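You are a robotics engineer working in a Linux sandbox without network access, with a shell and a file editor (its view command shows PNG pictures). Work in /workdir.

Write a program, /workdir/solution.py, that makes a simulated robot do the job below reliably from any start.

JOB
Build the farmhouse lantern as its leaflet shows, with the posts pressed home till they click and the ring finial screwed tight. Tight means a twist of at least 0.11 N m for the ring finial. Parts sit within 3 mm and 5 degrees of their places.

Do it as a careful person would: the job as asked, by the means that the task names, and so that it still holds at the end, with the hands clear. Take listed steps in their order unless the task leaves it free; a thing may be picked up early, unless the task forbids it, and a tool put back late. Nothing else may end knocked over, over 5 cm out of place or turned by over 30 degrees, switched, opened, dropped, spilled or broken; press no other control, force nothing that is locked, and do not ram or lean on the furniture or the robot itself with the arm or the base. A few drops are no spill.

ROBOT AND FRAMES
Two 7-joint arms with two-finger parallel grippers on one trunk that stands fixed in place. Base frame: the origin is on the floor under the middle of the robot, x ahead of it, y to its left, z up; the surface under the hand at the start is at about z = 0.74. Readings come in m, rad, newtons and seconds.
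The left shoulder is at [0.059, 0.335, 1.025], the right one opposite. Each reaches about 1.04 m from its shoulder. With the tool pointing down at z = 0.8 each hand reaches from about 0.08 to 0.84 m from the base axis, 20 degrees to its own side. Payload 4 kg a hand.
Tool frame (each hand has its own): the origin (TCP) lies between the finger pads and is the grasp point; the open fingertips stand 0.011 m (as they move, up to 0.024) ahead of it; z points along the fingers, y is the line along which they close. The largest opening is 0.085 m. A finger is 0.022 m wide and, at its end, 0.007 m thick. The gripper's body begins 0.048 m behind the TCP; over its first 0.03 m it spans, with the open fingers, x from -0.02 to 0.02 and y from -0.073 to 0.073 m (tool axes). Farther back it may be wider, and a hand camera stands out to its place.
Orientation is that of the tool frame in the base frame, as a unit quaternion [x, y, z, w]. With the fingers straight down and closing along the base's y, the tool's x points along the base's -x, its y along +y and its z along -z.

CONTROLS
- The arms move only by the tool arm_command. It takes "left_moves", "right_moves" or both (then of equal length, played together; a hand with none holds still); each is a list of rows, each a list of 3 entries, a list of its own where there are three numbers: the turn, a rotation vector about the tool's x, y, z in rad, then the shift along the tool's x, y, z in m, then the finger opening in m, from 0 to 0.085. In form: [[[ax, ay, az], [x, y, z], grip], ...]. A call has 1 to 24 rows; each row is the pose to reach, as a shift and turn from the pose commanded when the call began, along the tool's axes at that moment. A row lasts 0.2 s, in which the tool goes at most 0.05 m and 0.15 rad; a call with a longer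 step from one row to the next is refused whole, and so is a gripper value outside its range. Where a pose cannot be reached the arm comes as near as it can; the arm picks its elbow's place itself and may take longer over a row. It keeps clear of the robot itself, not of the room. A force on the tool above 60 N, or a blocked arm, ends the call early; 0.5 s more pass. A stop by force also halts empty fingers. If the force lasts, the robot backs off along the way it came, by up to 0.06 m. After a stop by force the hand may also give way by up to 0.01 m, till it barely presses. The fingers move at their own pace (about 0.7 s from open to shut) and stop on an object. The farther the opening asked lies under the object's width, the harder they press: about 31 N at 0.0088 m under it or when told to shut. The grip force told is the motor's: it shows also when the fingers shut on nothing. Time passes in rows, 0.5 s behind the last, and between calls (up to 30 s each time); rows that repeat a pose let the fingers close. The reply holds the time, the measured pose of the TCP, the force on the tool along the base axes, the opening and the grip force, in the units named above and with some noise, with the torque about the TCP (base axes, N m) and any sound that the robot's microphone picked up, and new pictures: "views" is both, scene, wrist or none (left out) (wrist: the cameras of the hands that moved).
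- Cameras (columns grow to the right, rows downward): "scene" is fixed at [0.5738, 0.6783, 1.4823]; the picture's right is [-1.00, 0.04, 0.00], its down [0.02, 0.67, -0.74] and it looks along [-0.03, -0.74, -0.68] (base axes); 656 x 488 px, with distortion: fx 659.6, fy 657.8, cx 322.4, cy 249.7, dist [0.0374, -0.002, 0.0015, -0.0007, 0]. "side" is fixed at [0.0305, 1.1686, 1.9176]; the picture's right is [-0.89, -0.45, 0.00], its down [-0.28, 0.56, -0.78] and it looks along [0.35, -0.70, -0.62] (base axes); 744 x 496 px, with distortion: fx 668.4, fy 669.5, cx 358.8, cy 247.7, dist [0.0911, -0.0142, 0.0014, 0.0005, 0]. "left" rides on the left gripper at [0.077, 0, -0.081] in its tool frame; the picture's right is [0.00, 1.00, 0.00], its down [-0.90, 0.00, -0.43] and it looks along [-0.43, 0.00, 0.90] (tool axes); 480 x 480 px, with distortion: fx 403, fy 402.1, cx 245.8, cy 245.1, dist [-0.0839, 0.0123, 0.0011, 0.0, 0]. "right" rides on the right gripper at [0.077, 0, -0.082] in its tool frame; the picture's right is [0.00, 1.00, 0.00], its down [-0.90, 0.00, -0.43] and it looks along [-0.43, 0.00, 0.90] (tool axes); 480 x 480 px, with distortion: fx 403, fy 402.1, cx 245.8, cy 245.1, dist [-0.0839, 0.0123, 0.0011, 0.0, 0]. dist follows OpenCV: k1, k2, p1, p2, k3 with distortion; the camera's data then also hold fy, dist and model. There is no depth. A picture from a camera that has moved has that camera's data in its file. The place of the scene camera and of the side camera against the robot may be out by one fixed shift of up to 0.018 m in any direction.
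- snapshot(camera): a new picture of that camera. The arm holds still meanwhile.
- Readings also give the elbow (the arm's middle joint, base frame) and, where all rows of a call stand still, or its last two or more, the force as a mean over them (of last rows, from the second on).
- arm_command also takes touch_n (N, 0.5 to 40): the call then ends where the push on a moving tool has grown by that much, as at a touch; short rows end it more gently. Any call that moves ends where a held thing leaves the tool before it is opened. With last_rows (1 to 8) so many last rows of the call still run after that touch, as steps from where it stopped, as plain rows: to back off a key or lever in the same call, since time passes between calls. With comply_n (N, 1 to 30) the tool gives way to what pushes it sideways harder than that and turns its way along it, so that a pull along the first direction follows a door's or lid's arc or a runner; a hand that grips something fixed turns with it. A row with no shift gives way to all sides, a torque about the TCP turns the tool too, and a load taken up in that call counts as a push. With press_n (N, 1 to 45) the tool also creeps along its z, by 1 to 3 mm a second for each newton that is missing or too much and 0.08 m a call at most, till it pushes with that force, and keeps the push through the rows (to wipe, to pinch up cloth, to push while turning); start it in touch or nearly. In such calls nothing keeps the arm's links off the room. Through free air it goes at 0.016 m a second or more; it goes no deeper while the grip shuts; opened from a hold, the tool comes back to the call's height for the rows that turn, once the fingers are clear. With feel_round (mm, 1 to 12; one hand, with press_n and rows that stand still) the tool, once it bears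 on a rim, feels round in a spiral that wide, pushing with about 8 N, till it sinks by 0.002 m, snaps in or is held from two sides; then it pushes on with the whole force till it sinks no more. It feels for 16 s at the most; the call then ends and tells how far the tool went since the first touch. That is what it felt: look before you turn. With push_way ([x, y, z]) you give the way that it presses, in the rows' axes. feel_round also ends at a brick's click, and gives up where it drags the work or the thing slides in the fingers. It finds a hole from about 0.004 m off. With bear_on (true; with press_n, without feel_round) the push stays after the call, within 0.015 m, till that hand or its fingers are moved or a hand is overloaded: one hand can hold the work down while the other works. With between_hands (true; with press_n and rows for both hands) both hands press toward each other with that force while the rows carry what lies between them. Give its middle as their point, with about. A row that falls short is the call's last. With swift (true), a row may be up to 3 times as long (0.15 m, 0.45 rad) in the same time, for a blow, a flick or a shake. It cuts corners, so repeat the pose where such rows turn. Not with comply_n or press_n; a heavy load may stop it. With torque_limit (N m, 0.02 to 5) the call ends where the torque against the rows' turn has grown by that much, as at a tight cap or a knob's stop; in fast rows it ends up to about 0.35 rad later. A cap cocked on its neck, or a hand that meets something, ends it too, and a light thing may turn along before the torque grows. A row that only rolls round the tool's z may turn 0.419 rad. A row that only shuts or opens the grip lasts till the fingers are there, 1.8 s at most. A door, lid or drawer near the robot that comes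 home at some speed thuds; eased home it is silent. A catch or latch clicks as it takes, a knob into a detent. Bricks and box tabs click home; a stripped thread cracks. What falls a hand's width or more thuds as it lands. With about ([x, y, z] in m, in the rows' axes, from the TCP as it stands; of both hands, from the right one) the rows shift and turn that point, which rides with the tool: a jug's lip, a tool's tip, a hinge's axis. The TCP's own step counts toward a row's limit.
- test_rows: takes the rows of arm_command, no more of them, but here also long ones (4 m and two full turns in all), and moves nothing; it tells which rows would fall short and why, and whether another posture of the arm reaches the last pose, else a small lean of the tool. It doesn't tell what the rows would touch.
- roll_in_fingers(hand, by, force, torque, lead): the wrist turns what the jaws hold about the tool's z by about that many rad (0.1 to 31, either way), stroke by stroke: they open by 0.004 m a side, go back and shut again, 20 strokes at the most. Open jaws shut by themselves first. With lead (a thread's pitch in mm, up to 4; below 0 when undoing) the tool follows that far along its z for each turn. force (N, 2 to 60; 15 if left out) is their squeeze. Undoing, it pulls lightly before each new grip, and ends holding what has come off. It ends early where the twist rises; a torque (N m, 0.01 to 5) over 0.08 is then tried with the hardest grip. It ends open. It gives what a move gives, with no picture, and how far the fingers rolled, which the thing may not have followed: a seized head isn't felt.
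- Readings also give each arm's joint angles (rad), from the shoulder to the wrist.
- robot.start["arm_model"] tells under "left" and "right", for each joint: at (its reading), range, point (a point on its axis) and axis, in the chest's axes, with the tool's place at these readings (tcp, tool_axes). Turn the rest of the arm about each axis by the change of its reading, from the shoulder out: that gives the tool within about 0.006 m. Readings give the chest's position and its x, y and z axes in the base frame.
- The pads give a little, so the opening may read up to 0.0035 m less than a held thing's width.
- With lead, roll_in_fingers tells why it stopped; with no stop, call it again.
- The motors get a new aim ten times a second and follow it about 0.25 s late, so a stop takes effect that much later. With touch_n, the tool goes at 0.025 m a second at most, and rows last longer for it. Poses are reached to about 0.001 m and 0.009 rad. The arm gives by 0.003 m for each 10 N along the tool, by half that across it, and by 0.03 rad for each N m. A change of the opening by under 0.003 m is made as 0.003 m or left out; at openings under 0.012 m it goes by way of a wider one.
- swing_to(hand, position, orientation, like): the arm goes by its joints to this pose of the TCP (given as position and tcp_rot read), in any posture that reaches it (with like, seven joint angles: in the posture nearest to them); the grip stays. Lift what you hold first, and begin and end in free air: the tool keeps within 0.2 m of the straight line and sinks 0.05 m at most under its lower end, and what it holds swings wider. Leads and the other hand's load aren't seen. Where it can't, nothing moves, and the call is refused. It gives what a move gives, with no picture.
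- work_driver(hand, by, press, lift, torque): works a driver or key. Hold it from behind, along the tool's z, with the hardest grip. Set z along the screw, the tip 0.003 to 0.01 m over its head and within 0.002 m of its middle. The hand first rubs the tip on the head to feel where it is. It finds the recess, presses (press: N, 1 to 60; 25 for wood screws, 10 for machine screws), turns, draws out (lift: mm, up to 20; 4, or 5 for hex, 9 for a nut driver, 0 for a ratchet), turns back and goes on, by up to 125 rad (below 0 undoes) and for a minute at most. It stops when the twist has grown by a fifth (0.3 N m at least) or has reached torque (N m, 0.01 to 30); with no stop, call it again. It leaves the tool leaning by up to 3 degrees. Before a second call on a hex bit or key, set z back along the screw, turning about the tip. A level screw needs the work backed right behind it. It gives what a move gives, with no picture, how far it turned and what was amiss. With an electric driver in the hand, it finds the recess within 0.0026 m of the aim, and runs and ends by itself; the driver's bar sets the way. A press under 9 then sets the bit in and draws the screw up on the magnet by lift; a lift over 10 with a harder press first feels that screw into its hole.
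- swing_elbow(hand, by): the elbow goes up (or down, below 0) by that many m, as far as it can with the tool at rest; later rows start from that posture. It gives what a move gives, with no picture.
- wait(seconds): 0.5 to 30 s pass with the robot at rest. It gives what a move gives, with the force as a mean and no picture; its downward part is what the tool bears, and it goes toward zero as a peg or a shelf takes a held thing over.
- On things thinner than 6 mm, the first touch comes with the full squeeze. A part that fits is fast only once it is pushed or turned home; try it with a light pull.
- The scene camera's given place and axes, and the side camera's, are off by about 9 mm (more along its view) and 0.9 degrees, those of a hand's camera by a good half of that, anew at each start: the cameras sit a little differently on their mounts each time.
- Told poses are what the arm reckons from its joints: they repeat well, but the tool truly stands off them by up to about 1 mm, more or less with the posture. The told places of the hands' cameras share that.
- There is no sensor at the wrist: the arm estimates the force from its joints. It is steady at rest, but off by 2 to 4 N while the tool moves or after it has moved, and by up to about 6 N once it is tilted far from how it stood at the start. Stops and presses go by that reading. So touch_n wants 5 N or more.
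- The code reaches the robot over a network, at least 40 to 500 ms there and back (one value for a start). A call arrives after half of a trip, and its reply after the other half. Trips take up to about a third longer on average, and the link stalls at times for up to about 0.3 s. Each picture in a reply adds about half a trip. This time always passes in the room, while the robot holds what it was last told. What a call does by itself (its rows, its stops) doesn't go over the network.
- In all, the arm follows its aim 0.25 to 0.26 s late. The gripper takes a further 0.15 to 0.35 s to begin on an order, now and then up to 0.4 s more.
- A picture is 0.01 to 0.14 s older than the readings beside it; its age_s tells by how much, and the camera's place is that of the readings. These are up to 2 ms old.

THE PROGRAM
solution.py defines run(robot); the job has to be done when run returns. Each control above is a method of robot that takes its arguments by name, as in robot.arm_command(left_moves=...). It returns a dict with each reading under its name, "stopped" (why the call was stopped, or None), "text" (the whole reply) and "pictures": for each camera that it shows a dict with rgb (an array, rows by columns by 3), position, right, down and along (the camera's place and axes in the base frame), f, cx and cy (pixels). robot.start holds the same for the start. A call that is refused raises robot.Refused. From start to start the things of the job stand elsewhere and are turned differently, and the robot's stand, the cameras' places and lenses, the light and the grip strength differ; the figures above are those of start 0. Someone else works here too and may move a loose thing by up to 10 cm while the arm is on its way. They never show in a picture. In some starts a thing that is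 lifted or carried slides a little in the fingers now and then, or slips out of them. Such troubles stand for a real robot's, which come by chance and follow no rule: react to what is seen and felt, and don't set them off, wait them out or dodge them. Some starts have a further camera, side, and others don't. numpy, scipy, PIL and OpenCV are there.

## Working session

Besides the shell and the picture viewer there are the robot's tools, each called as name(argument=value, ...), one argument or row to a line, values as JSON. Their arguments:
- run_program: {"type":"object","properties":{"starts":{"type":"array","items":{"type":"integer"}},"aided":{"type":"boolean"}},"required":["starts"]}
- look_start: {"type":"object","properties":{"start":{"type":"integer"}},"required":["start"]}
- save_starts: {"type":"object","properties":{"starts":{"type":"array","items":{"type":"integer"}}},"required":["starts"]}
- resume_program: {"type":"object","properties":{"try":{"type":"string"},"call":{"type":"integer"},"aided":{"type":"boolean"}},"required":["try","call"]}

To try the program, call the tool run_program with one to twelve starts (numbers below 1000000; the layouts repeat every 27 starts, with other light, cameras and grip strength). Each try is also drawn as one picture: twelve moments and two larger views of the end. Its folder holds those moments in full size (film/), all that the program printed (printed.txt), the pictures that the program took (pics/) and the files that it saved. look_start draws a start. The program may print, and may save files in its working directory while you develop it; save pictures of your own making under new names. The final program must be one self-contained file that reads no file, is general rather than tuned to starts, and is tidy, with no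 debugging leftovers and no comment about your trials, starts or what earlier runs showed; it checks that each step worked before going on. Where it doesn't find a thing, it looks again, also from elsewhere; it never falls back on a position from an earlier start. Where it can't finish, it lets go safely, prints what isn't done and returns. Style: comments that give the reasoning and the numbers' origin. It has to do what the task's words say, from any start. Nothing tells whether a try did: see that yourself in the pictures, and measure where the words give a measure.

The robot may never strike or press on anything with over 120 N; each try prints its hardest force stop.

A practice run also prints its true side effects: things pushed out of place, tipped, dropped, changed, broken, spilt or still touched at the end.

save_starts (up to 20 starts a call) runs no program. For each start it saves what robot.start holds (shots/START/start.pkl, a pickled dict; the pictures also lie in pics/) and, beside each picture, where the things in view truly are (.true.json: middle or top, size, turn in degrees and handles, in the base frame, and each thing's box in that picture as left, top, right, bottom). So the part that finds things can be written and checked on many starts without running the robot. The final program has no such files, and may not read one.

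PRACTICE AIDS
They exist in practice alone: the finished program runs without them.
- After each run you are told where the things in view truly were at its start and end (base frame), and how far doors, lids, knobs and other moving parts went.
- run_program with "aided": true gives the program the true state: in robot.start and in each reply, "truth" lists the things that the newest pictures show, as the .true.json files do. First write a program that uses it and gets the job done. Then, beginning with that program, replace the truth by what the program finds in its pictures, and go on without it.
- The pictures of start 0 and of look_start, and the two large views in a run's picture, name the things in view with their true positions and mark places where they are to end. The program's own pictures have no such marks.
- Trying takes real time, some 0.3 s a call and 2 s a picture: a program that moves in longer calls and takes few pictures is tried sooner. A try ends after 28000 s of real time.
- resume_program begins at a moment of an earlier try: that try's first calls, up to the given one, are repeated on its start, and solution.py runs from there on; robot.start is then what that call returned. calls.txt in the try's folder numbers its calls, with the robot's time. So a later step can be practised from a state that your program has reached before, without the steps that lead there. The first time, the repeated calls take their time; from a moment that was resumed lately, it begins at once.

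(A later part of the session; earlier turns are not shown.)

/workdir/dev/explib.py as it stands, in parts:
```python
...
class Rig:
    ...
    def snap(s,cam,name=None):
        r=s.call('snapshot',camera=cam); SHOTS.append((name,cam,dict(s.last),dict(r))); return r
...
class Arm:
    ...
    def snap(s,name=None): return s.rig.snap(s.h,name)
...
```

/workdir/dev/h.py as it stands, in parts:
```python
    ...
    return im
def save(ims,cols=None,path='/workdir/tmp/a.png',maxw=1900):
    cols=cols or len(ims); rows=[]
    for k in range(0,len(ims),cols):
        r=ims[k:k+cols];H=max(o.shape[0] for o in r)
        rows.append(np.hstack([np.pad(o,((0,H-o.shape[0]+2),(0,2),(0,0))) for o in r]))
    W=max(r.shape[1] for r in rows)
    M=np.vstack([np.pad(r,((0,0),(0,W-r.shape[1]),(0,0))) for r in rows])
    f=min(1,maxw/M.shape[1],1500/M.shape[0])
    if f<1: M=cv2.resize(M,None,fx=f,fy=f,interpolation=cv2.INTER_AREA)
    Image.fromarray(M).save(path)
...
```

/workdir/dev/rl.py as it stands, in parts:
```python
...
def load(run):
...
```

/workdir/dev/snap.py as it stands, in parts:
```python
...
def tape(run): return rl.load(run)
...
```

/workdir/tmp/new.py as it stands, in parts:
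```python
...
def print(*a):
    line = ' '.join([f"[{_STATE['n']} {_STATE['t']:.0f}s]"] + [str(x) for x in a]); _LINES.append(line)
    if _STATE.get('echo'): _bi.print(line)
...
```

```bash
cd /workdir && cat src/c_parts.py
```

```text
# ------------------------------------------------------------------------------------------
# The kit. All measures are in mm, taken from close pictures of the parts and from the jaws.
# ------------------------------------------------------------------------------------------

PITCH = 52.0          # sockets, dowels and panels lie this far from the lantern's axis
POST_LENGTH = 130.0   # from shoulder to top, without tenon and dowel
CHIMNEY_TOP = 65.3    # above the roof's lip
DISC_SEAT = 66.1      # the disc's underside is rounded off, and stands that much higher
STUD_TOP = 83.0
CORNERS = [(a * PITCH, b * PITCH) for a in (1, -1) for b in (1, -1)]


def base_shape():
    """Origin: the middle of the top face."""
    s = Shape()
    s.loft(rectangle(68, 68, -24), rectangle(68, 68, 0), "high")
    s.loft(circle(27.8, -12), circle(27.8, 0), "high", hole=True)
    for x, y in CORNERS:
        s.loft(rectangle(6.4, 6.4, -12, x, y), rectangle(6.4, 6.4, 0, x, y), "high", hole=True)
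    return s


def holder_shape():
    """Both edges of the rim count, or a fit would take the outer one for the inner one."""
    s = Shape(dark=True)
    s.loft(circle(27, 0), circle(27, 26), "low sides")
    s.dark = False
    s.loft(circle(27, 0), circle(27, 26), "high", solid=False)
    s.loft(circle(24, 4), circle(24, 26), "high", hole=True)
    return s


def wreath_shape():
    s = Shape(dark=True, leaves=4)
    s.torus(37, 8, shift(0, 0, 8), 96)
    return s


def candle_shape():
    s = Shape()
    s.loft(circle(23.4, 0), circle(23.4, 78))
    return s


def post_shape():
    """Origin: the shoulder over the tenon. Each side has a groove 7.2 wide and 4 deep."""
    s = Shape()
    side = np.array([[10, -10, 0], [10, -3.6, 0], [6, -3.6, 0], [6, 3.6, 0], [10, 3.6, 0]])
    loop = np.vstack([apply(turn(Z * k * np.pi / 2), side) for k in range(4)])
    s.loft(loop, loop + Z * POST_LENGTH, solid=False)
    for x, y, _ in rectangle(6.8, 6.8, 0):
        s.solid(box(3.2, 3.2, 0, POST_LENGTH, x, y))
    s.solid(box(6, 6, 0, POST_LENGTH))
    s.loft(rectangle(5.5, 5.5, -11), rectangle(6, 6, 0), "low sides")
    s.loft(circle(4, POST_LENGTH), circle(4, POST_LENGTH + 8), "sides")
    s.solid(circle(4, POST_LENGTH + 8, count=8), circle(2.5, POST_LENGTH + 11, count=8))
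    return s


def panel_shape():
    """Origin: the middle of the lower edge; x is across. Bars 10.5 x 6, diagonals 7 x 4."""
    s = Shape(dark=True)
    outline = np.array([(0, -43.5, 0), (0, 43.5, 0), (0, 45.5, 2), (0, 45.5, 129), (0, -45.5, 129), (0, -45.5, 2)])
    s.loft(outline - 3 * X, outline + 3 * X, solid=False)
    for sign in (1, -1):
        for window in ([(-31, -54), (31, -54), (0, -6.4)], [(35, -47.3), (35, 47.3), (4.2, 0)]):
            loop = np.array([(0, sign * y, 64.5 + sign * z) for y, z in window])
            for i, half in enumerate((3, 2, 2)):
                a, b = loop[i], loop[(i + 1) % 3]
                for face in (X, -X):
                    s.edge(a + half * face, b + half * face, np.cross(X, b - a), face)
        s.solid(box(3, 5, 2, 129, 0, sign * 40.5))
        s.solid(box(3, 43.5, 59.5 + sign * 59.5, 69.5 + sign * 59.5))
        s.solid([(x, sign * y, 64.5 + y * 54.5 / 35.5 + z) for x in (2, -2) for y in (35.5, -35.5) for z in (6.4, -6.4)])
    return s


def frame_shape():
    s = Shape()
    s.loft(rectangle(68, 68, 0), rectangle(68, 68, 12), solid=False)
    s.loft(rectangle(40, 40, 0), rectangle(40, 40, 12), "high", hole=True)
    for x, y in CORNERS:
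        s.loft(circle(4.55, 0, x, y), circle(4.55, 12, x, y), "high", hole=True)
    for side in (54, -54):
        s.solid(box(68, 14, 0, 12, 0, side))
        s.solid(box(14, 68, 0, 12, side, 0))
    return s


def roof_shape():
    """Origin: the middle of the lip's underside."""
    s = Shape(dark=True)
    eave, verge, neck = rectangle(56, 56, 8), rectangle(56, 56, 11.5), rectangle(16, 16, 42)
    s.loft(rectangle(38.7, 38.7, 0), rectangle(38.7, 38.7, 8), "low sides")
    s.loft(eave, verge, "low sides", above=neck)
    s.loft(verge, neck, "low sides", below=eave)
    s.loft(neck, rectangle(16, 16, CHIMNEY_TOP), "high sides")
    s.dark = False
    s.loft(circle(3, CHIMNEY_TOP), circle(3, STUD_TOP - 1), "sides")
    return s


def disc_shape():
    s = Shape()
    s.loft(circle(25, 1), circle(25, 8.5), above=circle(23.5, 10))
    s.loft(circle(25, 8.5), circle(23.5, 10), "high", below=circle(25, 1))
    s.loft(circle(3.5, 0), circle(3.5, 10), "high", hole=True)
    return s


def finial_shape():
    """Origin: the middle of the foot's underside; the ring lies in the x-z plane."""
    s = Shape(dark=True)
    s.torus(18, 3.3, shift(0, 0, 32.3) @ turn(X * np.pi / 2), 48)
    s.loft(circle(11, 0, count=48), circle(8, 13.5, count=48))
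    return s


def fingertip(opening):
    """How far the fingertips stand ahead of the TCP: they swing on links 57 mm long."""
    return (24 - 57 + np.sqrt(57 ** 2 - (opening / MM / 2 - 6) ** 2)) * MM


class Grasp:
    """T is the tool's pose in the part's frame; cost is how much less sure it is than the best."""

    def __init__(self, T, width, cost):
        self.T, self.width, self.cost = T, width, cost


def pinch(point, closing, width, bites, leans, approach=-Z, cost=0.0):
    """Grasps that shut along closing on a point, with the fingertips so far beyond it (the first
    of the bites is best), and the hand leaning about that line by these degrees, either way."""
    grasps = []
    for way in (closing, -closing):
        square = pose(np.c_[np.cross(way, approach), way, approach], np.array(point) * MM)
        for lean in sorted({sign * lean for lean in leans for sign in (1, -1)}):
            for rank, bite in enumerate(bites):
                T = square @ turn(Y * lean * DEG) @ shift(0, 0, bite * MM - fingertip(width * MM))
                grasps.append(Grasp(T, width * MM, cost + 0.5 * rank + (lean / 25) ** 2))
    return grasps


class Kind:
    """What is known of one sort of part beforehand.
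    turns:   how many turns about its z leave it the same (0: it is round)
    rests:   the directions in it that can point down when it lies still, the proper one first
    grasps:  those in which it can be set into the lantern
    lifts:   further grasps, for when it has fallen over
    entry:   how far above its seat it first meets the lantern
    feet:    the points that meet the lantern first
    early:   how far above its seat the way straight down ends
    play:    how far it can sit off the middle of its seat
    cant:    by how many degrees it can lean there, which helps an arm at full stretch"""

    def __init__(self, name, shape, colour, turns, rests, grasps=(), lifts=(), entry=0.0, feet=((0, 0, 0),), early=0.0,
                 play=0.5, cant=3.0):
        self.name, self.shape, self.colour, self.turns = name, shape, colour, turns
        self.grasps, self.lifts = list(grasps), list(lifts) + list(grasps)
        self.rests = [swing(unit(down), -Z) for down in rests]
        self.entry, self.feet, self.early, self.play = entry * MM, np.array(feet) * MM, early * MM, play * MM
        self.cant = cant * DEG
        self.spins = np.array([turn(Z * 2 * np.pi * k / (turns or 24)) for k in range(turns or 24)])

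    @property
    def on_board(self):
        """Lots of ways to leave it on the bare board, the best lot first. What is tall and thin
        stands only in a rack. What lies is easiest to take again if its top points away from the robot."""
        size = np.ptp(self.shape.corners, axis=0)
        standing = [turn(Z * yaw * DEG) for yaw in range(0, 360 // (self.turns or 360), 30)] * int(size[2] < 4 * size.min())
        lying = [turn(Z * yaw * DEG) @ rest for yaw in range(0, 360, 30) for rest in self.rests[1:]]
        return [lot for lot in (standing, [T for T in lying if unit(T[:2, 2])[0] > 0.4], lying) if lot]

    def nearest(self, T, like):
        """The pose that puts the part where T does, turned about its axis to be most like another."""
        yaw = yaw_of(inv(T) @ like)
        return T @ turn(Z * (yaw - wrap(yaw, 2 * np.pi / self.turns) if self.turns else yaw))


SLIGHT, STEEP = (0, 7, 14, 22), (0, 7, 14, 22, 30, 40, 50)

BASE = Kind("base", base_shape(), "white", 4, [-Z])
HOLDER = Kind("candle holder", holder_shape(), "black", 0, [-Z, X],
              pinch((0, 0, 21), Y, 54, (5, 3), SLIGHT),
              pinch((0, 0, 13), Y, 54, (8,), STEEP, X) + pinch((0, 0, 5), Y, 54, (4,), STEEP, Z),
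              entry=12, play=0.8)
# The finger inside the wreath meets the holder's rim, so the wreath drops the last 12.5 mm.
WREATH = Kind("wreath", wreath_shape(), "green", 0, [-Z],
              pinch((0, 37, 8), Y, 18, (4, 2.5), SLIGHT), entry=16, early=12.5, play=3)
CANDLE = Kind("candle", candle_shape(), "white", 0, [-Z, X],
              pinch((0, 0, 58), Y, 46.7, (16, 10), STEEP),
              pinch((0, 0, 14), Y, 46.7, (10,), SLIGHT, X) + pinch((0, 0, 45), Y, 46.7, (10,), STEEP, X),
              entry=22.5)
POST = Kind("post", post_shape(), "white", 4, [-Z, X],
            pinch((0, 0, 110), Y, 20, (18,), STEEP),
            pinch((0, 0, 45), Y, 20, (7, 4), SLIGHT, X) + pinch((0, 0, 20), Y, 20, (6, 3), SLIGHT, X, cost=1),
            entry=11, feet=[(0, 0, -11)], play=0.3)
PANEL = Kind("panel", panel_shape(), "black", 2, [-Z, X],
             pinch((0, 0, 122), X, 6, (14,), STEEP),
             pinch((0, 0, 5), Z, 10, (2,), (0,), X, cost=1) + pinch((0, 40.5, 55), Y, 10, (2,), (0,), X)
             + pinch((0, -40.5, 55), Y, 10, (2,), (0,), X),
             entry=POST_LENGTH, feet=[(0, 43, 0), (0, -43, 0)])
FRAME = Kind("top frame", frame_shape(), "white", 4, [-Z],
             pinch((0, 54, 7), Y, 28, (3.5, 1.5, 0), SLIGHT + (30,)),
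             entry=11, feet=[(x, y, 0) for x, y in CORNERS])
ROOF = Kind("roof", roof_shape(), "black", 4, [-Z, (0.8, 0, 0.6)],
            pinch((0, 0, 56), Y, 32, (8, 5), STEEP + (65, 80, 95)),
            entry=8, feet=rectangle(38, 38, 0), play=1.2)
DISC = Kind("disc", disc_shape(), "white", 0, [-Z],
            pinch((0, 0, 5), Y, 50, (5, 3, 1.5), SLIGHT), entry=STUD_TOP - DISC_SEAT)
# The finial is taken from above by the faces of its ring; where it lies, across the ring, to be
# set on from the side. Lying, it tips by 9 degrees. Its thread begins 1.1 mm inside its foot.
RING = 32.3 * Z
ASTRIDE = pinch(RING, Y, 6.6, (17,), (0,))
ACROSS = [grasp for skew in (0, 15, -15, 30, -30, 40, -40)
          for grasp in pinch(RING, apply(turn(Y * skew * DEG), X), 42.6, (4, 3, 2), (0, 9, 18), Y, cost=1 + abs(skew) / 30)]
# In a tight corner it is lifted by the wire, with one finger in the ring, whose pad bears on its edges.
TIPPED = turn(X * 8.8 * DEG)
BY_WIRE = [grasp for way in (apply(turn(Y * skew * DEG), Z) for skew in range(-120, 121, 30))
           for grasp in pinch(RING + 15.5 * way, apply(TIPPED, way), 11.5, (3, 2, 1.2), (0, 12), apply(TIPPED, Y), cost=3)]
# With the camera on the side of its foot, the hand would meet the roof.
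FINIAL = Kind("ring finial", finial_shape(), "black", 2, [-Z, apply(TIPPED, Y)],
              ASTRIDE + [grasp for grasp in ACROSS if grasp.T[2, 0] > 0],
              BY_WIRE + [grasp for grasp in ACROSS if grasp.T[2, 0] < 0],
              entry=1.1, play=0.3, cant=4.5)
```

```bash
cd /workdir && cat src/h_align.py
```

```text
# ------------------------------------------------------------------------------------------
# Measuring a part against the lantern
# ------------------------------------------------------------------------------------------

class Seat:
    """Where a part belongs: at an offset from the part that carries it."""

    def __init__(self, kind, anchor, offset):
        self.kind, self.anchor, self.offset = kind, anchor, offset

    @property
    def T(self):
        return self.anchor.T @ self.offset

    @property
    def goals(self):
        """The poses at which a hand may leave the part."""
        return [raised(self.T, self.kind.early)]

    def home(self, T):
        """Of the poses that are right for the part, the one most like this."""
        return self.kind.nearest(self.T, T)

    def guesses(self, T):
        """The poses from which to fit a part that was left like this, the likeliest first."""
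        return [T]

    def error(self, T):
        return inv(self.home(T)) @ T

    def holds(self, T):
        """Whether a part at this pose sits right: within the job's 3 mm and 5 degrees, less what a fit may err."""
        error = self.error(T)
        return norm(error[:2, 3]) < max(2.5 * MM, self.kind.play + 1.5 * MM) and abs(error[2, 3]) < 2.8 * MM and norm(rotvec(error)) < 4.5 * DEG


class Thread(Seat):
    """The start of the stud's thread. It takes the finial at any turn, and leads it down from there."""

    LENGTH, LEAD = 5.9 * MM, 1 * MM
    CAUGHT = LENGTH - 0.8 * MM   # further down than a fit may err

    @property
    def goals(self):
        return [self.T @ turn(Z * yaw * DEG) for yaw in range(0, 180, 15)]

    def home(self, T):
        local = inv(self.T) @ T
        return self.T @ upright(np.clip(local[2, 3], -self.LENGTH, 0) * Z, yaw_of(local))

    def guesses(self, T):
        """The fit finds the ring only from within 5 degrees, and a free finial may have spun on."""
        return [T @ turn(Z * yaw * DEG) for yaw in sorted(range(-88, 89, 8), key=abs)]

    def to_go(self, T):
        """How far the finial's foot is above the disc."""
        return self.LENGTH + (inv(self.T) @ T)[2, 3]


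def slip(kind):
    """How far a held part may be off. The pads leave three ways to slide; a ring may also roll between them."""
    return Unknown(np.eye(4), np.array([2.5, 4, 5] if kind is FINIAL else [1, 4, 1]) * DEG, [3 * MM, 0.6 * MM, 4 * MM])


class Gauge:
    """Fits a part and the lantern together to the pictures of both hands. Each camera then
    measures the one against the other, so that errors in its own pose all but cancel, and the
    second camera supplies the depth that the first one lacks. A held part is sought near a
    grip (the tool's pose, and the part's in it); any other at its seat, turned like near."""

    def __init__(self, scene, seat, part, grip=None, near=None):
        self.scene, self.seat, self.part = scene, seat, part
        self.base = Unknown(scene.levelled(scene.base.T), [0.1 * DEG, 0.1 * DEG, 2 * DEG], [3 * MM, 3 * MM, 1.5 * MM])
        self.chains = {scene.base: [self.base]}
        for other in sorted(scene.fitted(POST, FRAME, ROOF, DISC, seat.anchor.kind), key=lambda p: p.T[2, 3]):
            if other is not part:
                play = other.kind.play
                sigmas = [0.1 * DEG, 0.1 * DEG, play / (50 * MM)], [play, play, 0.3 * MM]
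                self.chains[other] = self.chains[other.anchor] + [inv(other.anchor.T) @ other.T, Unknown(np.eye(4), *sigmas)]
        self.seat_chain = self.chains[seat.anchor] + [seat.offset]
        self.chains[part] = ([grip[0], slip(part.kind), grip[1]] if grip else
                             self.seat_chain + [inv(seat.T) @ seat.home(near), Unknown(np.eye(4), 3 * DEG, 3 * MM)])

    @property
    def grip(self):
        return product(self.chains[self.part][1:])

    def sights(self, views, only=None):
        """The sights of each part. The first view's told pose sets the frame."""
        eyes = [backwards(views[0].chain)] + [backwards(shaken(view, 0.15 * DEG, 1.2 * MM)) for view in views[1:]]
        bodies = {part: Body(part.kind.shape.solids, product(self.chains.get(part, [part.T]))) for part in self.scene.parts}
        return {part: [Sight(view, part.kind.shape, eye + chain, [body for p, body in bodies.items() if p is not part])
                       for view, eye in zip(views, eyes)]
                for part, chain in self.chains.items() if only is None or part in only}

    def doubt(self, views):
        """How well these views would tell the part's feet from where they have to go."""
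        shown = self.sights(views, [self.part, self.seat.anchor] + self.scene.fitted(POST, DISC))
        return doubt(sum(shown.values(), []), backwards(self.seat_chain) + self.chains[self.part], self.part.kind.feet)

    def measure(self, views, reach):
        """Fit, and tell how well the part and the lantern agree with the pictures. The lantern
        gets a wide search even where the part is to have only a narrow one."""
        shown = self.sights(views)
        own = shown.pop(self.part)
        rest = sum(shown.values(), [])
        if reach < 5:
            fit(rest, (7, 5, 3))
        fit(rest + own, np.geomspace(reach, 1.5, 7))
        self.agreement, self.lantern = agreement(own), agreement(rest)
        return self

    def adopt(self):
        """Take the result over into the scene."""
        self.scene.base.local = self.base.T
        for part, chain in self.chains.items():
            if part is self.part:
                part.local = product(chain[1:] if part.host else chain)
            elif part.host:
                part.settle(product(chain))


def slid_grips(views, part, grip, count):
    """The grips that fit two views best after a slide between the pads, along them and round
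    their middle. Long edges look the same after a slide, so a fit alone would stay where it
    started; here all slides are tried, on the slope of the pictures across the part's edges."""
    tool = views[0].chain[0]
    down = unit(-tool[2, :3] * [1, 0, 1])
    turns = np.r_[0:12:1.5, 12:45:3, 45:95:5][:None if part.kind is FINIAL else 14] * DEG
    turns = np.r_[-turns[:0:-1], turns]
    moves = np.array([along * down + aside * np.cross(Y, down) for along in np.arange(-9, 36, 1.5) for aside in np.arange(-12, 13, 1.5)]) * MM
    scores = np.zeros((len(turns), len(moves)))
    for view in views:
        eye = inv(view.T) @ tool
        slope = np.dstack([cv2.Sobel(np.log(view.image.mean(2) + 25), -1, *way) / 8 for way in ((1, 0), (0, 1))])
        # The steepest slope nearby, in each of 8 directions.
        maps = [grown(np.abs(slope @ level(k * np.pi / 8)[:2]).astype(np.float32), 2) for k in range(8)]
        maps = np.dstack([np.clip(maps[k] - 0.5 * maps[k - 4], 0, 0.03) for k in range(8)])
        for k, angle in enumerate(turns):
            turned = turn(Y * angle) @ grip
            sight = Sight(view, part.kind.shape, [eye @ shift(10 * MM * down) @ turned])
            if len(sight.samples):
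                sight.lay_out()
                some = slice(0, None, len(sight.samples) // 100 + 1)
                pixels = view.pixels(apply(eye, apply(turned, sight.samples[some, :3]) + moves[:, None]))
                columns, rows = np.rint(pixels).astype(int).clip(0, view.size - 1).transpose(2, 0, 1)
                found = maps[rows, columns, np.rint(heading(sight.normal[some]) * 8 / np.pi).astype(int) % 8] * view.inside(pixels)
                scores[k] += found @ sight.vote[some] / (sight.vote[some].sum() + 8)
    grips = []
    for k, m in zip(*np.unravel_index(np.argsort(-scores, axis=None)[:400], scores.shape)):
        T = shift(moves[m]) @ turn(Y * turns[k]) @ grip
        if all(norm(apply(T, part.kind.shape.corners) - apply(other, part.kind.shape.corners)).max() > 5 * MM for other in grips):
            grips.append(T)
    return grips[:count] + [grip @ turn_about(RING * MM, Y * by * DEG) for by in (-30, -20, -10, 10, 20, 30) if part.kind is FINIAL]
```

```bash
cd /workdir && dev/lg 028_start207 492 546 230; echo; dev/lg 028_start205 280 335 230
```

```text
[492 994s] gauge_held disc agree 0.63 lantern 0.94 slid [ 0.54 -0.27  0.09 -0.15  0.02  0.29] base [-0.   -0.03  0.04 -0.13] 3.1s
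[492 994s] align feet [-0.18 -0.2  20.6 ] turn [-0.66 -0.35 -0.  ] vs truth [-0.4 -0.1 -0.5] tilt 0.8/1
[494 1002s] arm_command left stopped in row 13 (left hand)F [-0.2, 0.3, -0.2]
[494 1002s] sink feet [-0.11 -0.03 -0.1 ] turn [ 0.02 -0.26 -0.  ]
[496 1002s] gauge_held disc agree 0.65 lantern 0.95 slid [ 0.18  0.14  0.07 -0.03  0.02  0.  ] base [0.01 0.06 0.15 0.1 ] 3.2s
[496 1002s] align feet [-0.16 -0.14 -0.2 ] turn [-0.18 -0.12  0.  ] vs truth [-0.3  0.2 -0.2] tilt 0.2/0
[500 1008s] gauge_free disc True agree 0.77 lantern 0.95 base [-0.    0.15  0.1  -0.1 ] error [ 0.63 -0.02  0.   -0.07  0.4   0.12] vs truth [-0.   0.1  0. ] tilt 0.6/0
[500 1008s] done: disc
[503 1016s] approach left take lean 11 cam -47 at [0.47 0.12 0.77] | leave lean 90 cam 60 at [ 0.59 -0.06  1.02]
[503 1016s] viewpoint right lean 55 cam 80 at [ 0.59 -0.17  1.12] 1.6s
[506 1028s] refine_askew ring finial edges 0.93 colour [0.82 1.  ] moved [ 2.43 -0.91 -0.61  0.58  2.41 -0.51] vs truth [-0.5  1.4 -1.1] tilt 98.8/99
[508 1033s] refine_askew ring finial edges 0.90 colour [0.85 1.  ] moved [-0.01  0.07  0.02  0.27 -0.42  0.66] vs truth [-0.8  0.6 -0.8] tilt 98.8/99
[509 1036s] arm_command left stopped in row 9 (left hand)F [-0.2, -2.0, 0.3]
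[509 1036s] ring finial: the fingers met something on the way to the ring finial
[517 1068s] follow_lantern True vs truth [ 0.2  0.2 -0.6] tilt 0.0/0 0.4s
[517 1068s] gauge_free ring finial False agree 0.15 lantern 0.90 base [ 0.03 -0.03 -0.3  -0.02] error [-0. -0. -0.  0.  0.  0.] to go 5.90 yaw 180 vs truth [ 143.1 -191.7  259.2] tilt 0.0/99
[520 1083s] seek ring finial 1 2.8s [0.47 0.13 0.76] tilt 99 vs truth [-0.3  0.9 -0.7] tilt 98.8/99
[522 1093s] approach left take lean 9 cam -46 at [0.47 0.12 0.77] | leave lean 90 cam 60 at [ 0.59 -0.06  1.02]
[522 1093s] viewpoint right lean 55 cam 80 at [ 0.59 -0.17  1.12] 1.6s
[524 1097s] refine_askew ring finial edges 0.94 colour [0.84 1.  ] moved [ 0.   -0.08 -0.01 -0.01  0.48 -0.4 ] vs truth [-0.3  1.3 -1.1] tilt 98.8/99
[526 1101s] refine_askew ring finial edges 0.90 colour [0.86 1.  ] moved [-0.01  0.    0.01  0.48 -0.58  0.18] vs truth [-0.7  1.  -0.6] tilt 98.8/99
[527 1104s] arm_command left stopped in row 9 (left hand)F [0.3, -0.7, -0.1]
[527 1104s] ring finial: the fingers met something on the way to the ring finial
[535 1136s] follow_lantern True vs truth [ 0.2  0.3 -0.7] tilt 0.0/0 0.4s
[535 1136s] gauge_free ring finial False agree 0.10 lantern 0.90 base [ 0.01 -0.06 -0.38  0.04] error [0. 0. 0. 0. 0. 0.] to go 5.90 yaw 180 vs truth [ 143.1 -191.7  259.1] tilt 0.0/99
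[538 1153s] seek ring finial 1 3.1s [0.47 0.13 0.76] tilt 99 vs truth [-0.4  0.8 -0.7] tilt 98.8/99
[540 1162s] approach left take lean 9 cam -46 at [0.47 0.12 0.77] | leave lean 90 cam 60 at [ 0.59 -0.06  1.02]
[540 1162s] viewpoint right lean 55 cam 80 at [ 0.59 -0.17  1.12] 1.7s
[542 1166s] refine_askew ring finial edges 0.94 colour [0.83 1.  ] moved [ 0.   -0.35 -0.05  0.49  0.55 -0.51] vs truth [-0.8  1.4 -1.2] tilt 98.8/99
[544 1170s] refine_askew ring finial edges 0.90 colour [0.85 1.  ] moved [-0.01  0.19  0.03 -0.07 -0.37 -0.04] vs truth [-0.8  1.4 -0.8] tilt 98.8/99
[545 1173s] arm_command left stopped in row 9 (left hand)F [0.9, 0.8, -0.6]
[545 1173s] ring finial: the fingers met something on the way to the ring finial

[280 670s] gauge_held post agree 0.77 lantern 0.00 slid [-0.07 -0.32  0.    0.91 -0.02 -0.44] base [0.   0.   0.   0.46] 0.7s
[286 688s] viewpoint left lean 55 cam -20 at [0.51 0.02 0.9 ] 0.7s
[291 699s] gauge_held post agree 0.89 lantern 0.87 slid [-0.08  0.17  0.52 -1.81 -0.04 -1.21] base [ 0.11 -0.09  0.69 -0.83] 2.2s
[291 699s] align feet [-1.77 -0.8  50.06] turn [-0.12 -0.16 -0.6 ] vs truth [-0.3  0.6  0.2] tilt 0.2/180
[295 705s] gauge_held post agree 0.83 lantern 0.84 slid [-0.05  0.05 -0.29  0.18 -0.03 -0.13] base [-0.06 -0.06 -0.13 -0.4 ] 2.2s
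[295 705s] align feet [-0.07 -0.02 14.48] turn [0.08 0.25 0.32] vs truth [-0.2  1.  -0.8] tilt 0.3/180
[297 713s] arm_command right stopped in row 13 (right hand): the force on the t  F [1.7, -0.9, -0.6]
[297 713s] sink feet [-0.82  0.4   1.07] turn [ 0.08  0.13 -0.14]
[299 713s] gauge_held post agree 0.84 lantern 0.84 slid [-0.01  0.06  0.15 -0.24 -0.01  0.21] base [-0.03 -0.15 -0.13  0.42] 2.1s
[299 713s] align feet [-0.74  0.5   0.43] turn [ 0.06  0.05 -0.26] vs truth [-0.3  0.5 -0.4] tilt 0.1/180
[303 720s] gauge_free post True agree 0.86 lantern 0.84 base [-0.03 -0.    0.52  0.4 ] error [ 0.06  0.07 -0.15 -0.94  0.61  0.18] vs truth [-0.5  1.1 -0.3] tilt 0.1/180
[303 720s] done: post 4
[306 727s] reach_in right lean 3 cam -0 at [ 0.62 -0.01  0.93]
[307 730s] arm_command right stopped in row 11 (right hand): the force on the t  F [-0.5, -0.4, -0.6]
[308 732s] press 26 at [618.6 -13.9 926.9] F [-0.3 -3.1 25.7] M [-0.07  0.18  0.05]
[309 735s] press 38 at [620.8 -14.  926.6] F [ 1.4 -4.4 38.5] M [-0.07  0.35 -0.17]
[310 736s] pressing post 4 home: the post doesn't click
[320 765s] follow_lantern True vs truth [ 0.2  0.9 -1.3] tilt 0.0/0 0.4s
[323 775s] arm_command right stopped in row 10 (right hand): the force on the t  F [2.1, 1.1, 0.8]
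[323 775s] pressing post 4 home: the fingers met something on their way down
[331 799s] follow_lantern True vs truth [ 0.5  1.  -1.7] tilt 0.0/0 0.4s
[334 809s] arm_command right stopped in row 10 (right hand): the force on the t  F [0.9, 0.1, 1.1]
[334 809s] pressing post 4 home: the fingers met something on their way down
```

```bash
cd /workdir && dev/lg 028_start205 176 290 200 | grep -v "viewpoint\|sink\|press \|gauge_held\|reach_in" | head -70; cat dev/s36.py; cat dev/snap.py
```

```text
[176 433s] post 2: FORCED DROP of the post at 0.63 [0.72 0.15 1.  ]
[185 463s] follow_lantern True vs truth [-0.8  0.9  0.8] tilt 0.0/0 0.2s
[185 463s] gauge_free post False agree 0.08 lantern 0.95 base [ 0.04 -0.88  0.62 -0.64] error [0. 0. 0. 0. 0. 0.] vs truth [  -0.9 -103.2    0.8] tilt 0.0/0
[188 468s] seek post 1 31.3s [0.64 0.15 0.76] tilt 90 vs truth [-0.5  1.5 -8.1] tilt 90.0/82
[190 502s] approach left take lean 14 cam -0 at [0.64 0.23 0.88] | leave lean 14 cam -0 at [ 0.71 -0.02  0.89]
[193 510s] refine_askew post edges 0.93 colour [0.73 1.  ] moved [-0.05  0.03  0.43 -0.32 -0.09 -0.07] vs truth [-0.4  0.1 -0.6] tilt 0.0/0
[195 513s] refine_askew post edges 0.87 colour [0.72 1.  ] moved [ 0.02 -0.03 -0.37  0.16 -0.04 -0.08] vs truth [-0.3  0.1 -0.7] tilt 0.0/0
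[197 517s] refine_askew post edges 0.93 colour [0.73 0.89] moved [ 0.05  0.01 -0.09 -0.52 -0.   -0.16] vs truth [-0.8 -0.  -0.9] tilt 0.1/0
[199 520s] take width 20.1 in hand [ 0.   -0.03  0.   -0.15  0.    0.14]
[203 525s] align feet [ 0.53  0.23 42.03] turn [ 0.13  0.4  -0.14] vs truth [-0.2 -0.3  0.8] tilt 0.4/0
[207 530s] align feet [-0.34  0.62 14.4 ] turn [-0.04 -0.23  0.08] vs truth [-0.2 -0.3  0.3] tilt 0.3/0
[209 537s] arm_command left stopped in row 13 (left hand)F [-1.3, -0.7, 0.9]
[211 537s] align feet [0.29 0.36 1.13] turn [-0.08  0.03  0.11] vs truth [-0.1  0.1  0.5] tilt 0.1/0
[215 544s] gauge_free post True agree 0.83 lantern 0.96 base [ 0.07  0.02  0.13 -0.74] error [-0.22  0.19  0.23 -0.14 -0.74  1.2 ] vs truth [-0.3  0.6 -0.2] tilt 0.3/0
[215 544s] done: post 2
[219 555s] arm_command left stopped in row 10 (left hand)F [-1.8, -0.4, 1.0]
[220 557s] arm_command left  ['heard: snap'] F [-3.4, 1.7, 26.5]
[221 559s] done: pressing post 2 home
[224 565s] approach left take lean 14 cam -0 at [0.77 0.23 0.88] | leave lean 14 cam -0 at [0.61 0.09 0.89]
[226 568s] refine_askew post edges 0.88 colour [0.76 1.  ] moved [ 0.    0.04  0.84 -0.1  -0.21  0.05] vs truth [-0.6  0.1 -0.6] tilt 0.1/0
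[228 570s] refine_askew post edges 0.90 colour [0.7 1. ] moved [ 0.05 -0.01 -0.17  0.14 -0.1  -0.2 ] vs truth [-0.5 -0.1 -0.8] tilt 0.1/0
[230 574s] refine_askew post edges 0.91 colour [0.6  0.98] moved [-0.02  0.   -0.07  0.08  0.12  0.18] vs truth [-0.4  0.  -0.6] tilt 0.1/0
[232 578s] take width 20.1 in hand [ 0.   -0.05  0.   -0.56  0.   -0.19]
[236 581s] align feet [-0.88 -0.6  48.45] turn [ 0.15 -0.08  0.03] vs truth [-0.4 -0.2 -0.5] tilt 0.1/0
[240 586s] align feet [-0.22  0.46 15.07] turn [ 0.01 -0.11 -0.21] vs truth [-0.1 -0.4 -0.7] tilt 0.1/0
[242 591s] arm_command left stopped in row 12 (left hand)F [-1.9, 0.0, 0.7]
[244 591s] align feet [ 0.15 -0.27  1.59] turn [ 0.05 -0.21 -0.29] vs truth [-0.5 -0.   0.1] tilt 0.2/0
[248 597s] gauge_free post True agree 0.92 lantern 0.94 base [-0.   -0.14  0.4   0.51] error [-0.22 -0.03  0.02 -0.12 -0.48  1.35] vs truth [0.1 0.8 0.4] tilt 0.3/0
[248 597s] done: post 3
[252 608s] arm_command left stopped in row 10 (left hand)F [-1.0, 0.0, 1.3]
[253 610s] arm_command left  ['heard: snap'] F [-5.7, 2.2, 26.3]
[254 612s] done: pressing post 3 home
[258 620s] approach left take lean 14 cam -1 at [0.63 0.15 0.78] | leave lean 43 cam -74 at [0.42 0.02 0.92]
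[259 620s] refine_askew post edges 0.74 colour [0.22 0.9 ] moved [-0.32  0.01  0.01  0.59  6.23 -0.4 ] vs truth [-0.9  8.1 -8.7] tilt 90.0/82
[261 626s] refine_askew post edges 0.83 colour [0.89 0.8 ] moved [ -0.06   8.24   1.83 -18.68  -7.82  -3.97] vs truth [-5.6  0.6  0.6] tilt 98.2/82
[263 630s] refine_askew post edges 0.83 colour [0.79 0.69] moved [ 0.04 -0.36 -1.64  1.1  -0.42  3.06] vs truth [-2.6  0.1 -0.5] tilt 97.9/82
[266 636s] take width 20.1 in hand [ 0.    0.37  0.   -0.22  0.    0.12]
[272 661s] approach right take lean 43 cam -106 at [ 0.44 -0.03  0.96] | leave lean 0 cam -0 at [ 0.61 -0.02  0.89]
# replay of the seek calls of a recovery: RUN n_from n_to kind
exec(open('/workdir/dev/snap.py').read())
run,a,b,kind=sys.argv[1],int(sys.argv[2]),int(sys.argv[3]),KINDS[sys.argv[4]]
s=[s for s in snaps(run) if s['n']<=int(sys.argv[5] if len(sys.argv)>5 else b)][-1]
W=restore(run,s);sc=W.scene
if kind not in sc.missing():
    lost=min([p for p in sc.parts if p.kind is kind and p.host is not sc.base],key=lambda p:(p.host is None,norm(p.T[:3,3]-sc.base.T[:3,3])));sc.parts.remove(lost)
    for h in W.hands: h.load=None
views=[view_at(W,i) for i in range(a,b+1) if isinstance(W.L[i][2],dict) and W.L[i][2].get('pictures')]
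old=Scene.strays
def strays(self,k,v):
    r=old(self,k,v)
    for sc_,e,T in r: print('   stray',apply(T,k.shape.middle),'tilt',round(tilt_of(T)/DEG),'edges',round(e,2),'colour',round(sc_,2))
    return r
Scene.strays=strays
t=time.time();found=sc.seek(kind,views,0.95,1,True)
print(len(views),'views',[(apply(T,kind.shape.middle),round(tilt_of(T)/DEG)) for T in found],round(time.time()-t,1))
if found:
    ims=[cv2.resize(draw(v,[Sight(v,kind.shape,backwards(v.chain)+[found[0]],sc.others())],4,'auto',0.6),(300,300)) for v in views if v.inside(v.project(found[0][:3,3]))]
    save(ims,4)
exec(open('/workdir/dev/h.py').read())
sys.path.insert(0,'/workdir/dev')
import rl,functools
KINDS={k.name:k for k in (BASE,HOLDER,WREATH,CANDLE,POST,PANEL,FRAME,ROOF,DISC,FINIAL)}
class Done(BaseException): pass
@functools.lru_cache(1)
def tape(run): return rl.load(run)
def snaps(run,tag=None): return [s for s in pickle.load(open(f'/workdir/runs/{run}/snaps.pkl','rb')) if tag in(None,s['tag'])]
def restore(run,s):
    L=tape(run);W=Builder(Still(L[0][2]));sc=W.scene
    W.line.readings=next(r for _,_,r in L[s['n']::-1] if isinstance(r,dict) and 'left_position' in r)
    for h,m,o in zip(W.hands,s['mounts'],s['orders']): h.mount,h.order=m,o;h.note_aim(None)
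    sc.board,sc.wary=s['board'],s['wary'];sc.parts=[Part(KINDS[k],T.copy()) for k,_,T,_ in s['parts']];sc.base=sc.parts[s['base']]
    for p,(_,host,_,w) in zip(sc.parts,s['parts']):
        p.width=w;p.host=host and {'base':sc.base,'left':W.left,'right':W.right}[host]
        if p.host in W.hands: p.host.load=p
    for p in sc.fitted():
        under={ROOF:FRAME,DISC:ROOF,FINIAL:ROOF,WREATH:HOLDER,CANDLE:HOLDER}.get(p.kind);p.anchor=sc.fitted(under)[0] if under else sc.base
        p.place=inv(p.anchor.T)@p.T;p.place[:2,3]=np.round(p.place[:2,3]/0.052)*0.052
    sc.stands=[Body(STANDS[KINDS[k]],T) for k,T in s['stands']]
    W.seat=s['seat'] and Seat(KINDS[s['seat'][0]],sc.parts[s['seat'][1]],s['seat'][2])
    W.part=None if s['part'] is None else sc.parts[s['part']];W.L=L
    return W
def view_at(W,i):
    keep=W.line.readings;r=W.L[i][2];W.line.readings=next(r for _,_,r in W.L[i::-1] if isinstance(r,dict) and 'left_position' in r)
    (c,p),=r['pictures'].items();v=(W.left if c=='left' else W.right).view(p);W.line.readings=keep;return v
def truth_at(W,i):
    t=W.L[i][2].get('truth',[]);return t['things'] if isinstance(t,dict) else t
```

```bash
cd /workdir && cat > dev/s37.py <<'EOF'
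# pictures of calls: RUN n n n ... -> tmp/a.png
exec(open('/workdir/dev/snap.py').read())
run=sys.argv[1];L=tape(run);ims=[]
for i in map(int,sys.argv[2:]):
    (c,p),=L[i][2]['pictures'].items();im=p['rgb'].copy();cv2.putText(im,f'{i} {c}',(5,20),0,0.6,(255,255,0),2);ims.append(im)
while len(ims)%3: ims.append(np.zeros_like(ims[0]))
from PIL import Image
Image.fromarray(np.vstack([np.hstack(ims[k:k+3]) for k in range(0,len(ims),3)])).save('/workdir/tmp/a.png')
EOF
python3 - <<'EOF'
import pickle
L=pickle.load(open('/workdir/runs/028_start205/log.pkl','rb'))
print([(i,list(r['pictures'])[0]) for i,(n,k,r) in enumerate(L) if 176<i<300 and isinstance(r,dict) and r.get('pictures')])
EOF
python3 dev/s37.py 028_start205 188 259 261 263 273 274
```

```text
[(182, 'right'), (185, 'right'), (188, 'left'), (193, 'left'), (195, 'left'), (197, 'left'), (202, 'left'), (203, 'right'), (206, 'left'), (207, 'right'), (210, 'left'), (211, 'right'), (214, 'left'), (215, 'right'), (226, 'left'), (228, 'left'), (230, 'left'), (235, 'left'), (236, 'right'), (239, 'left'), (240, 'right'), (243, 'left'), (244, 'right'), (247, 'left'), (248, 'right'), (259, 'left'), (261, 'left'), (263, 'left'), (273, 'left'), (274, 'right'), (276, 'left'), (277, 'right'), (279, 'left'), (280, 'right'), (290, 'right'), (291, 'left'), (294, 'right'), (295, 'left'), (298, 'right'), (299, 'left')]
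```

View /workdir/tmp/a.png

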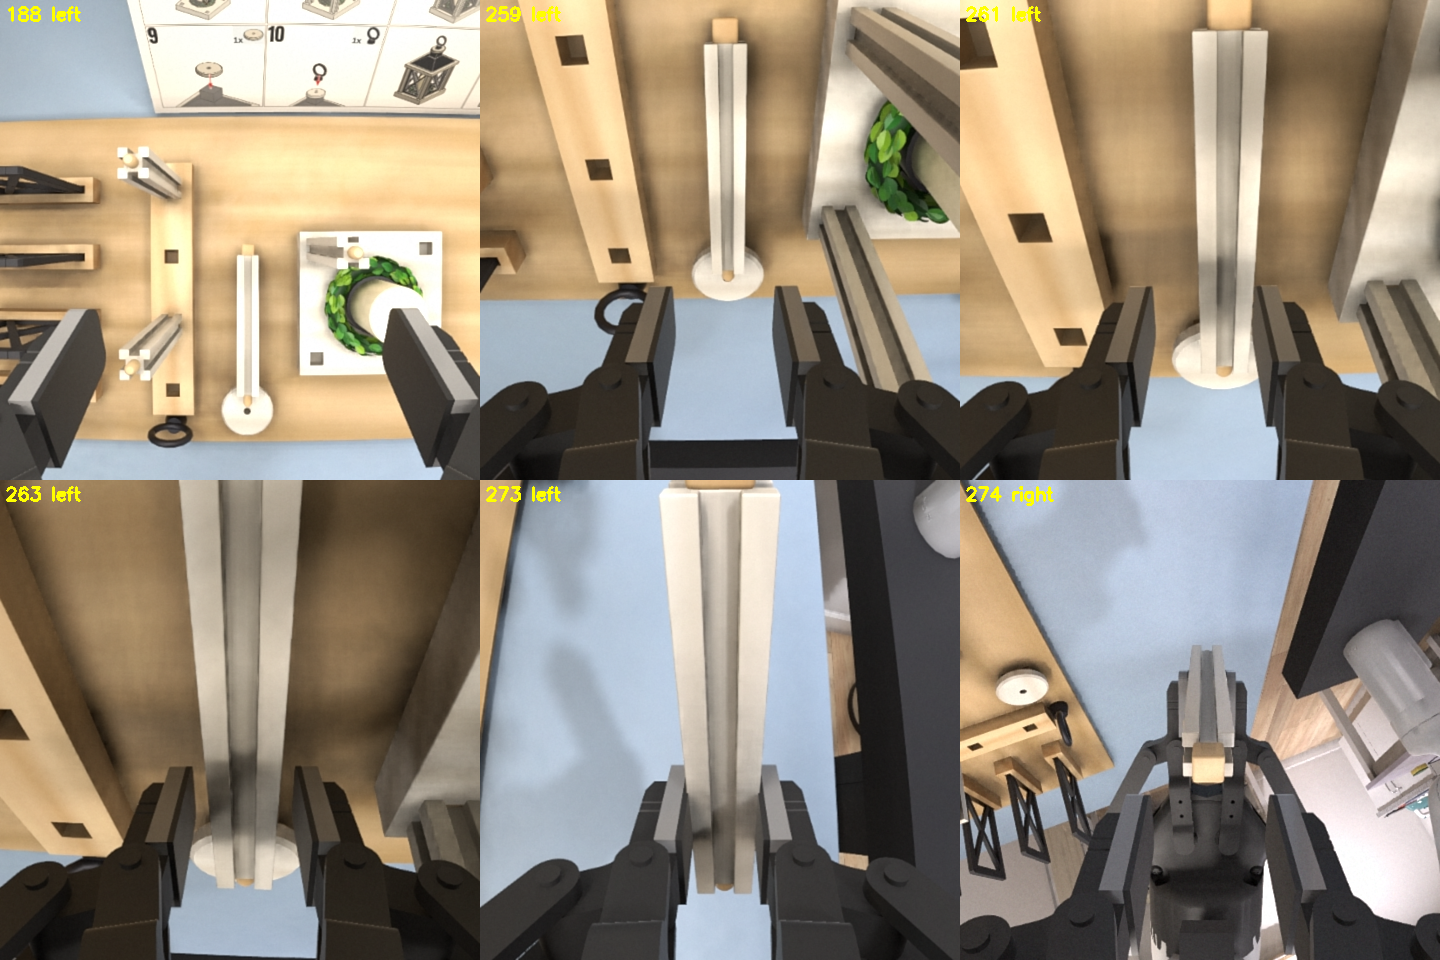

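```bash
cd /workdir && python3 - <<'EOF'
import pickle,numpy as np
L=pickle.load(open('/workdir/runs/028_start207/log.pkl','rb'))
for i in (507,509,527,545):
    n,k,r=L[i]; print(i,n,len(k.get('left_moves',[])),np.round(k['left_moves'][-1][1],4),k['left_moves'][-1][2],r['left_position'],r['stopped'])
print([t for t in L[508][2]['truth'] if 'finial' in t['name']] if isinstance(L[508][2]['truth'],list) else [t for t in L[508][2]['truth']['things'] if 'finial' in t['name']])
EOF
dev/lg 028_start201 138 200 210;  python3 dev/s37.py 028_start207 506 508 524
```

```text
507 arm_command 24 [-0.0019 -0.0026  0.1192] 0.0626 [0.4676, 0.1137, 0.8125] None
509 arm_command 9 [0.0002 0.0007 0.0412] 0.0626 [0.4667, 0.1184, 0.7805] stopped in row 9 (left hand): the force on the tool changed by as much as was asked; the commanded pose now lies on the row's line, as far along as the tool got
527 arm_command 9 [-0.0002  0.0002  0.0416] 0.0626 [0.4668, 0.1193, 0.7803] stopped in row 9 (left hand): the force on the tool changed by as much as was asked; the commanded pose now lies on the row's line, as far along as the tool got
545 arm_command 9 [-0.0002  0.      0.0418] 0.0626 [0.467, 0.1191, 0.7803] stopped in row 9 (left hand): the force on the tool changed by as much as was asked; the commanded pose now lies on the row's line, as far along as the tool got
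[{'name': 'ring finial', 'centre': [0.467, 0.127, 0.756], 'size': [0.045, 0.022, 0.055], 'yaw': 4.0, 'tilt': 99, 'foot_top_z': [0.741, 0.771]}]
[138 340s] gauge_held candle agree 0.90 lantern 0.91 slid [ 0.24 -0.25  0.11 -0.15 -0.01  0.12] base [ 0.02 -0.12 -0.11  0.21] 1.2s
[138 340s] align feet [ 0.7   0.36 -0.11] turn [-0.34 -0.23  0.  ] vs truth [-0.1 -0.1 -1.7] tilt 0.4/1
[142 346s] gauge_free candle True agree 0.93 lantern 0.95 base [-0.01  0.23  0.14  0.04] error [-0.13  0.07  0.   -0.54 -0.04 -0.23] vs truth [ 0.5  0.1 -0.8] tilt 0.2/0
[142 346s] done: candle
[150 381s] swing_to left True posture off [ 0.02 -0.    0.03  0.01  0.02  0.02 -0.04] pose [-0.33 -0.67  0.   -4.09  1.15 -2.55]
[151 384s] swing_to left stopped (left hand)l passed   F [0.4, -5.3, -6.3]
[151 384s] making room round the base: stopped (left hand)l passed its limit at 60 N (the readings are from after the stop); the commanded pose is now the measured one
[158 410s] follow_lantern True vs truth [0.3 0.3 0.3] tilt 0.0/0 0.1s
[163 435s] approach left take lean 12 cam -54 at [0.66 0.11 0.78] | leave lean 12 cam 150 at [0.79 0.05 0.78]
[164 435s] refine_askew ring finial edges 0.91 colour [0.25 0.26] moved [-0.04 -0.21 -0.03  0.81  0.29  0.36] vs truth [ 1.9  1.1 -1. ] tilt 98.9/99
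[166 440s] refine_askew ring finial edges 0.90 colour [0.64 0.64] moved [ 0.   -0.05 -0.   -0.57 -0.35  1.04] vs truth [ 0.7  1.  -0.8] tilt 98.9/99
[168 443s] refine_askew ring finial edges 0.73 colour [0.72 0.68] moved [ 0.04  0.09  0.01 -0.42 -0.37 -0.49] vs truth [ 0.9  0.5 -0.3] tilt 98.8/99
[171 448s] arm_command left stopped in row 5 (left hand): the held thing left   F [0.0, 0.1, -0.5]
[171 448s] making room round the base: stopped in row 5 (left hand): the held thing left the tool; the commanded pose is now the measured one
[180 483s] follow_lantern True vs truth [ 0.6 -0.1  0.2] tilt 0.0/0 0.1s
[183 488s] seek ring finial 1 3.2s [0.65 0.1  0.76] tilt 99 vs truth [ 1.5  0.6 -0.7] tilt 98.8/99
[187 516s] approach left take lean 12 cam -144 at [0.66 0.09 0.78] | leave lean 12 cam -0 at [0.8  0.08 0.78]
[188 516s] refine_askew ring finial edges 0.89 colour [0.75 1.  ] moved [-0.02  0.05  0.01  0.33  0.22  0.22] vs truth [ 1.2  1.  -1. ] tilt 98.8/99
[190 522s] refine_askew ring finial edges 0.87 colour [0.78 0.9 ] moved [ 0.02 -0.32 -0.06  0.35  0.14 -0.16] vs truth [ 1.4  1.2 -1.1] tilt 98.8/99
[192 525s] refine_askew ring finial edges 0.81 colour [0.65 0.73] moved [ 0.01  0.13  0.02 -0.54 -0.18  0.13] vs truth [ 1.3  0.7 -0.9] tilt 98.8/99
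[194 530s] take width 9.6 in hand [ 0.   -0.31 -0.   -0.87  0.    1.23]
[198 549s] arm_command left stopped in row 4 (left hand)F [1.8, -1.0, 3.1]
[198 549s] making room round the base: the ring finial has slipped out
[199 550s] arm_command left stopped in row 3 (left hand): the held thing left   F [0.3, -1.4, -1.5]
[199 550s] post 1: stopped in row 3 (left hand): the held thing left the tool; the commanded pose is now the measured one
```

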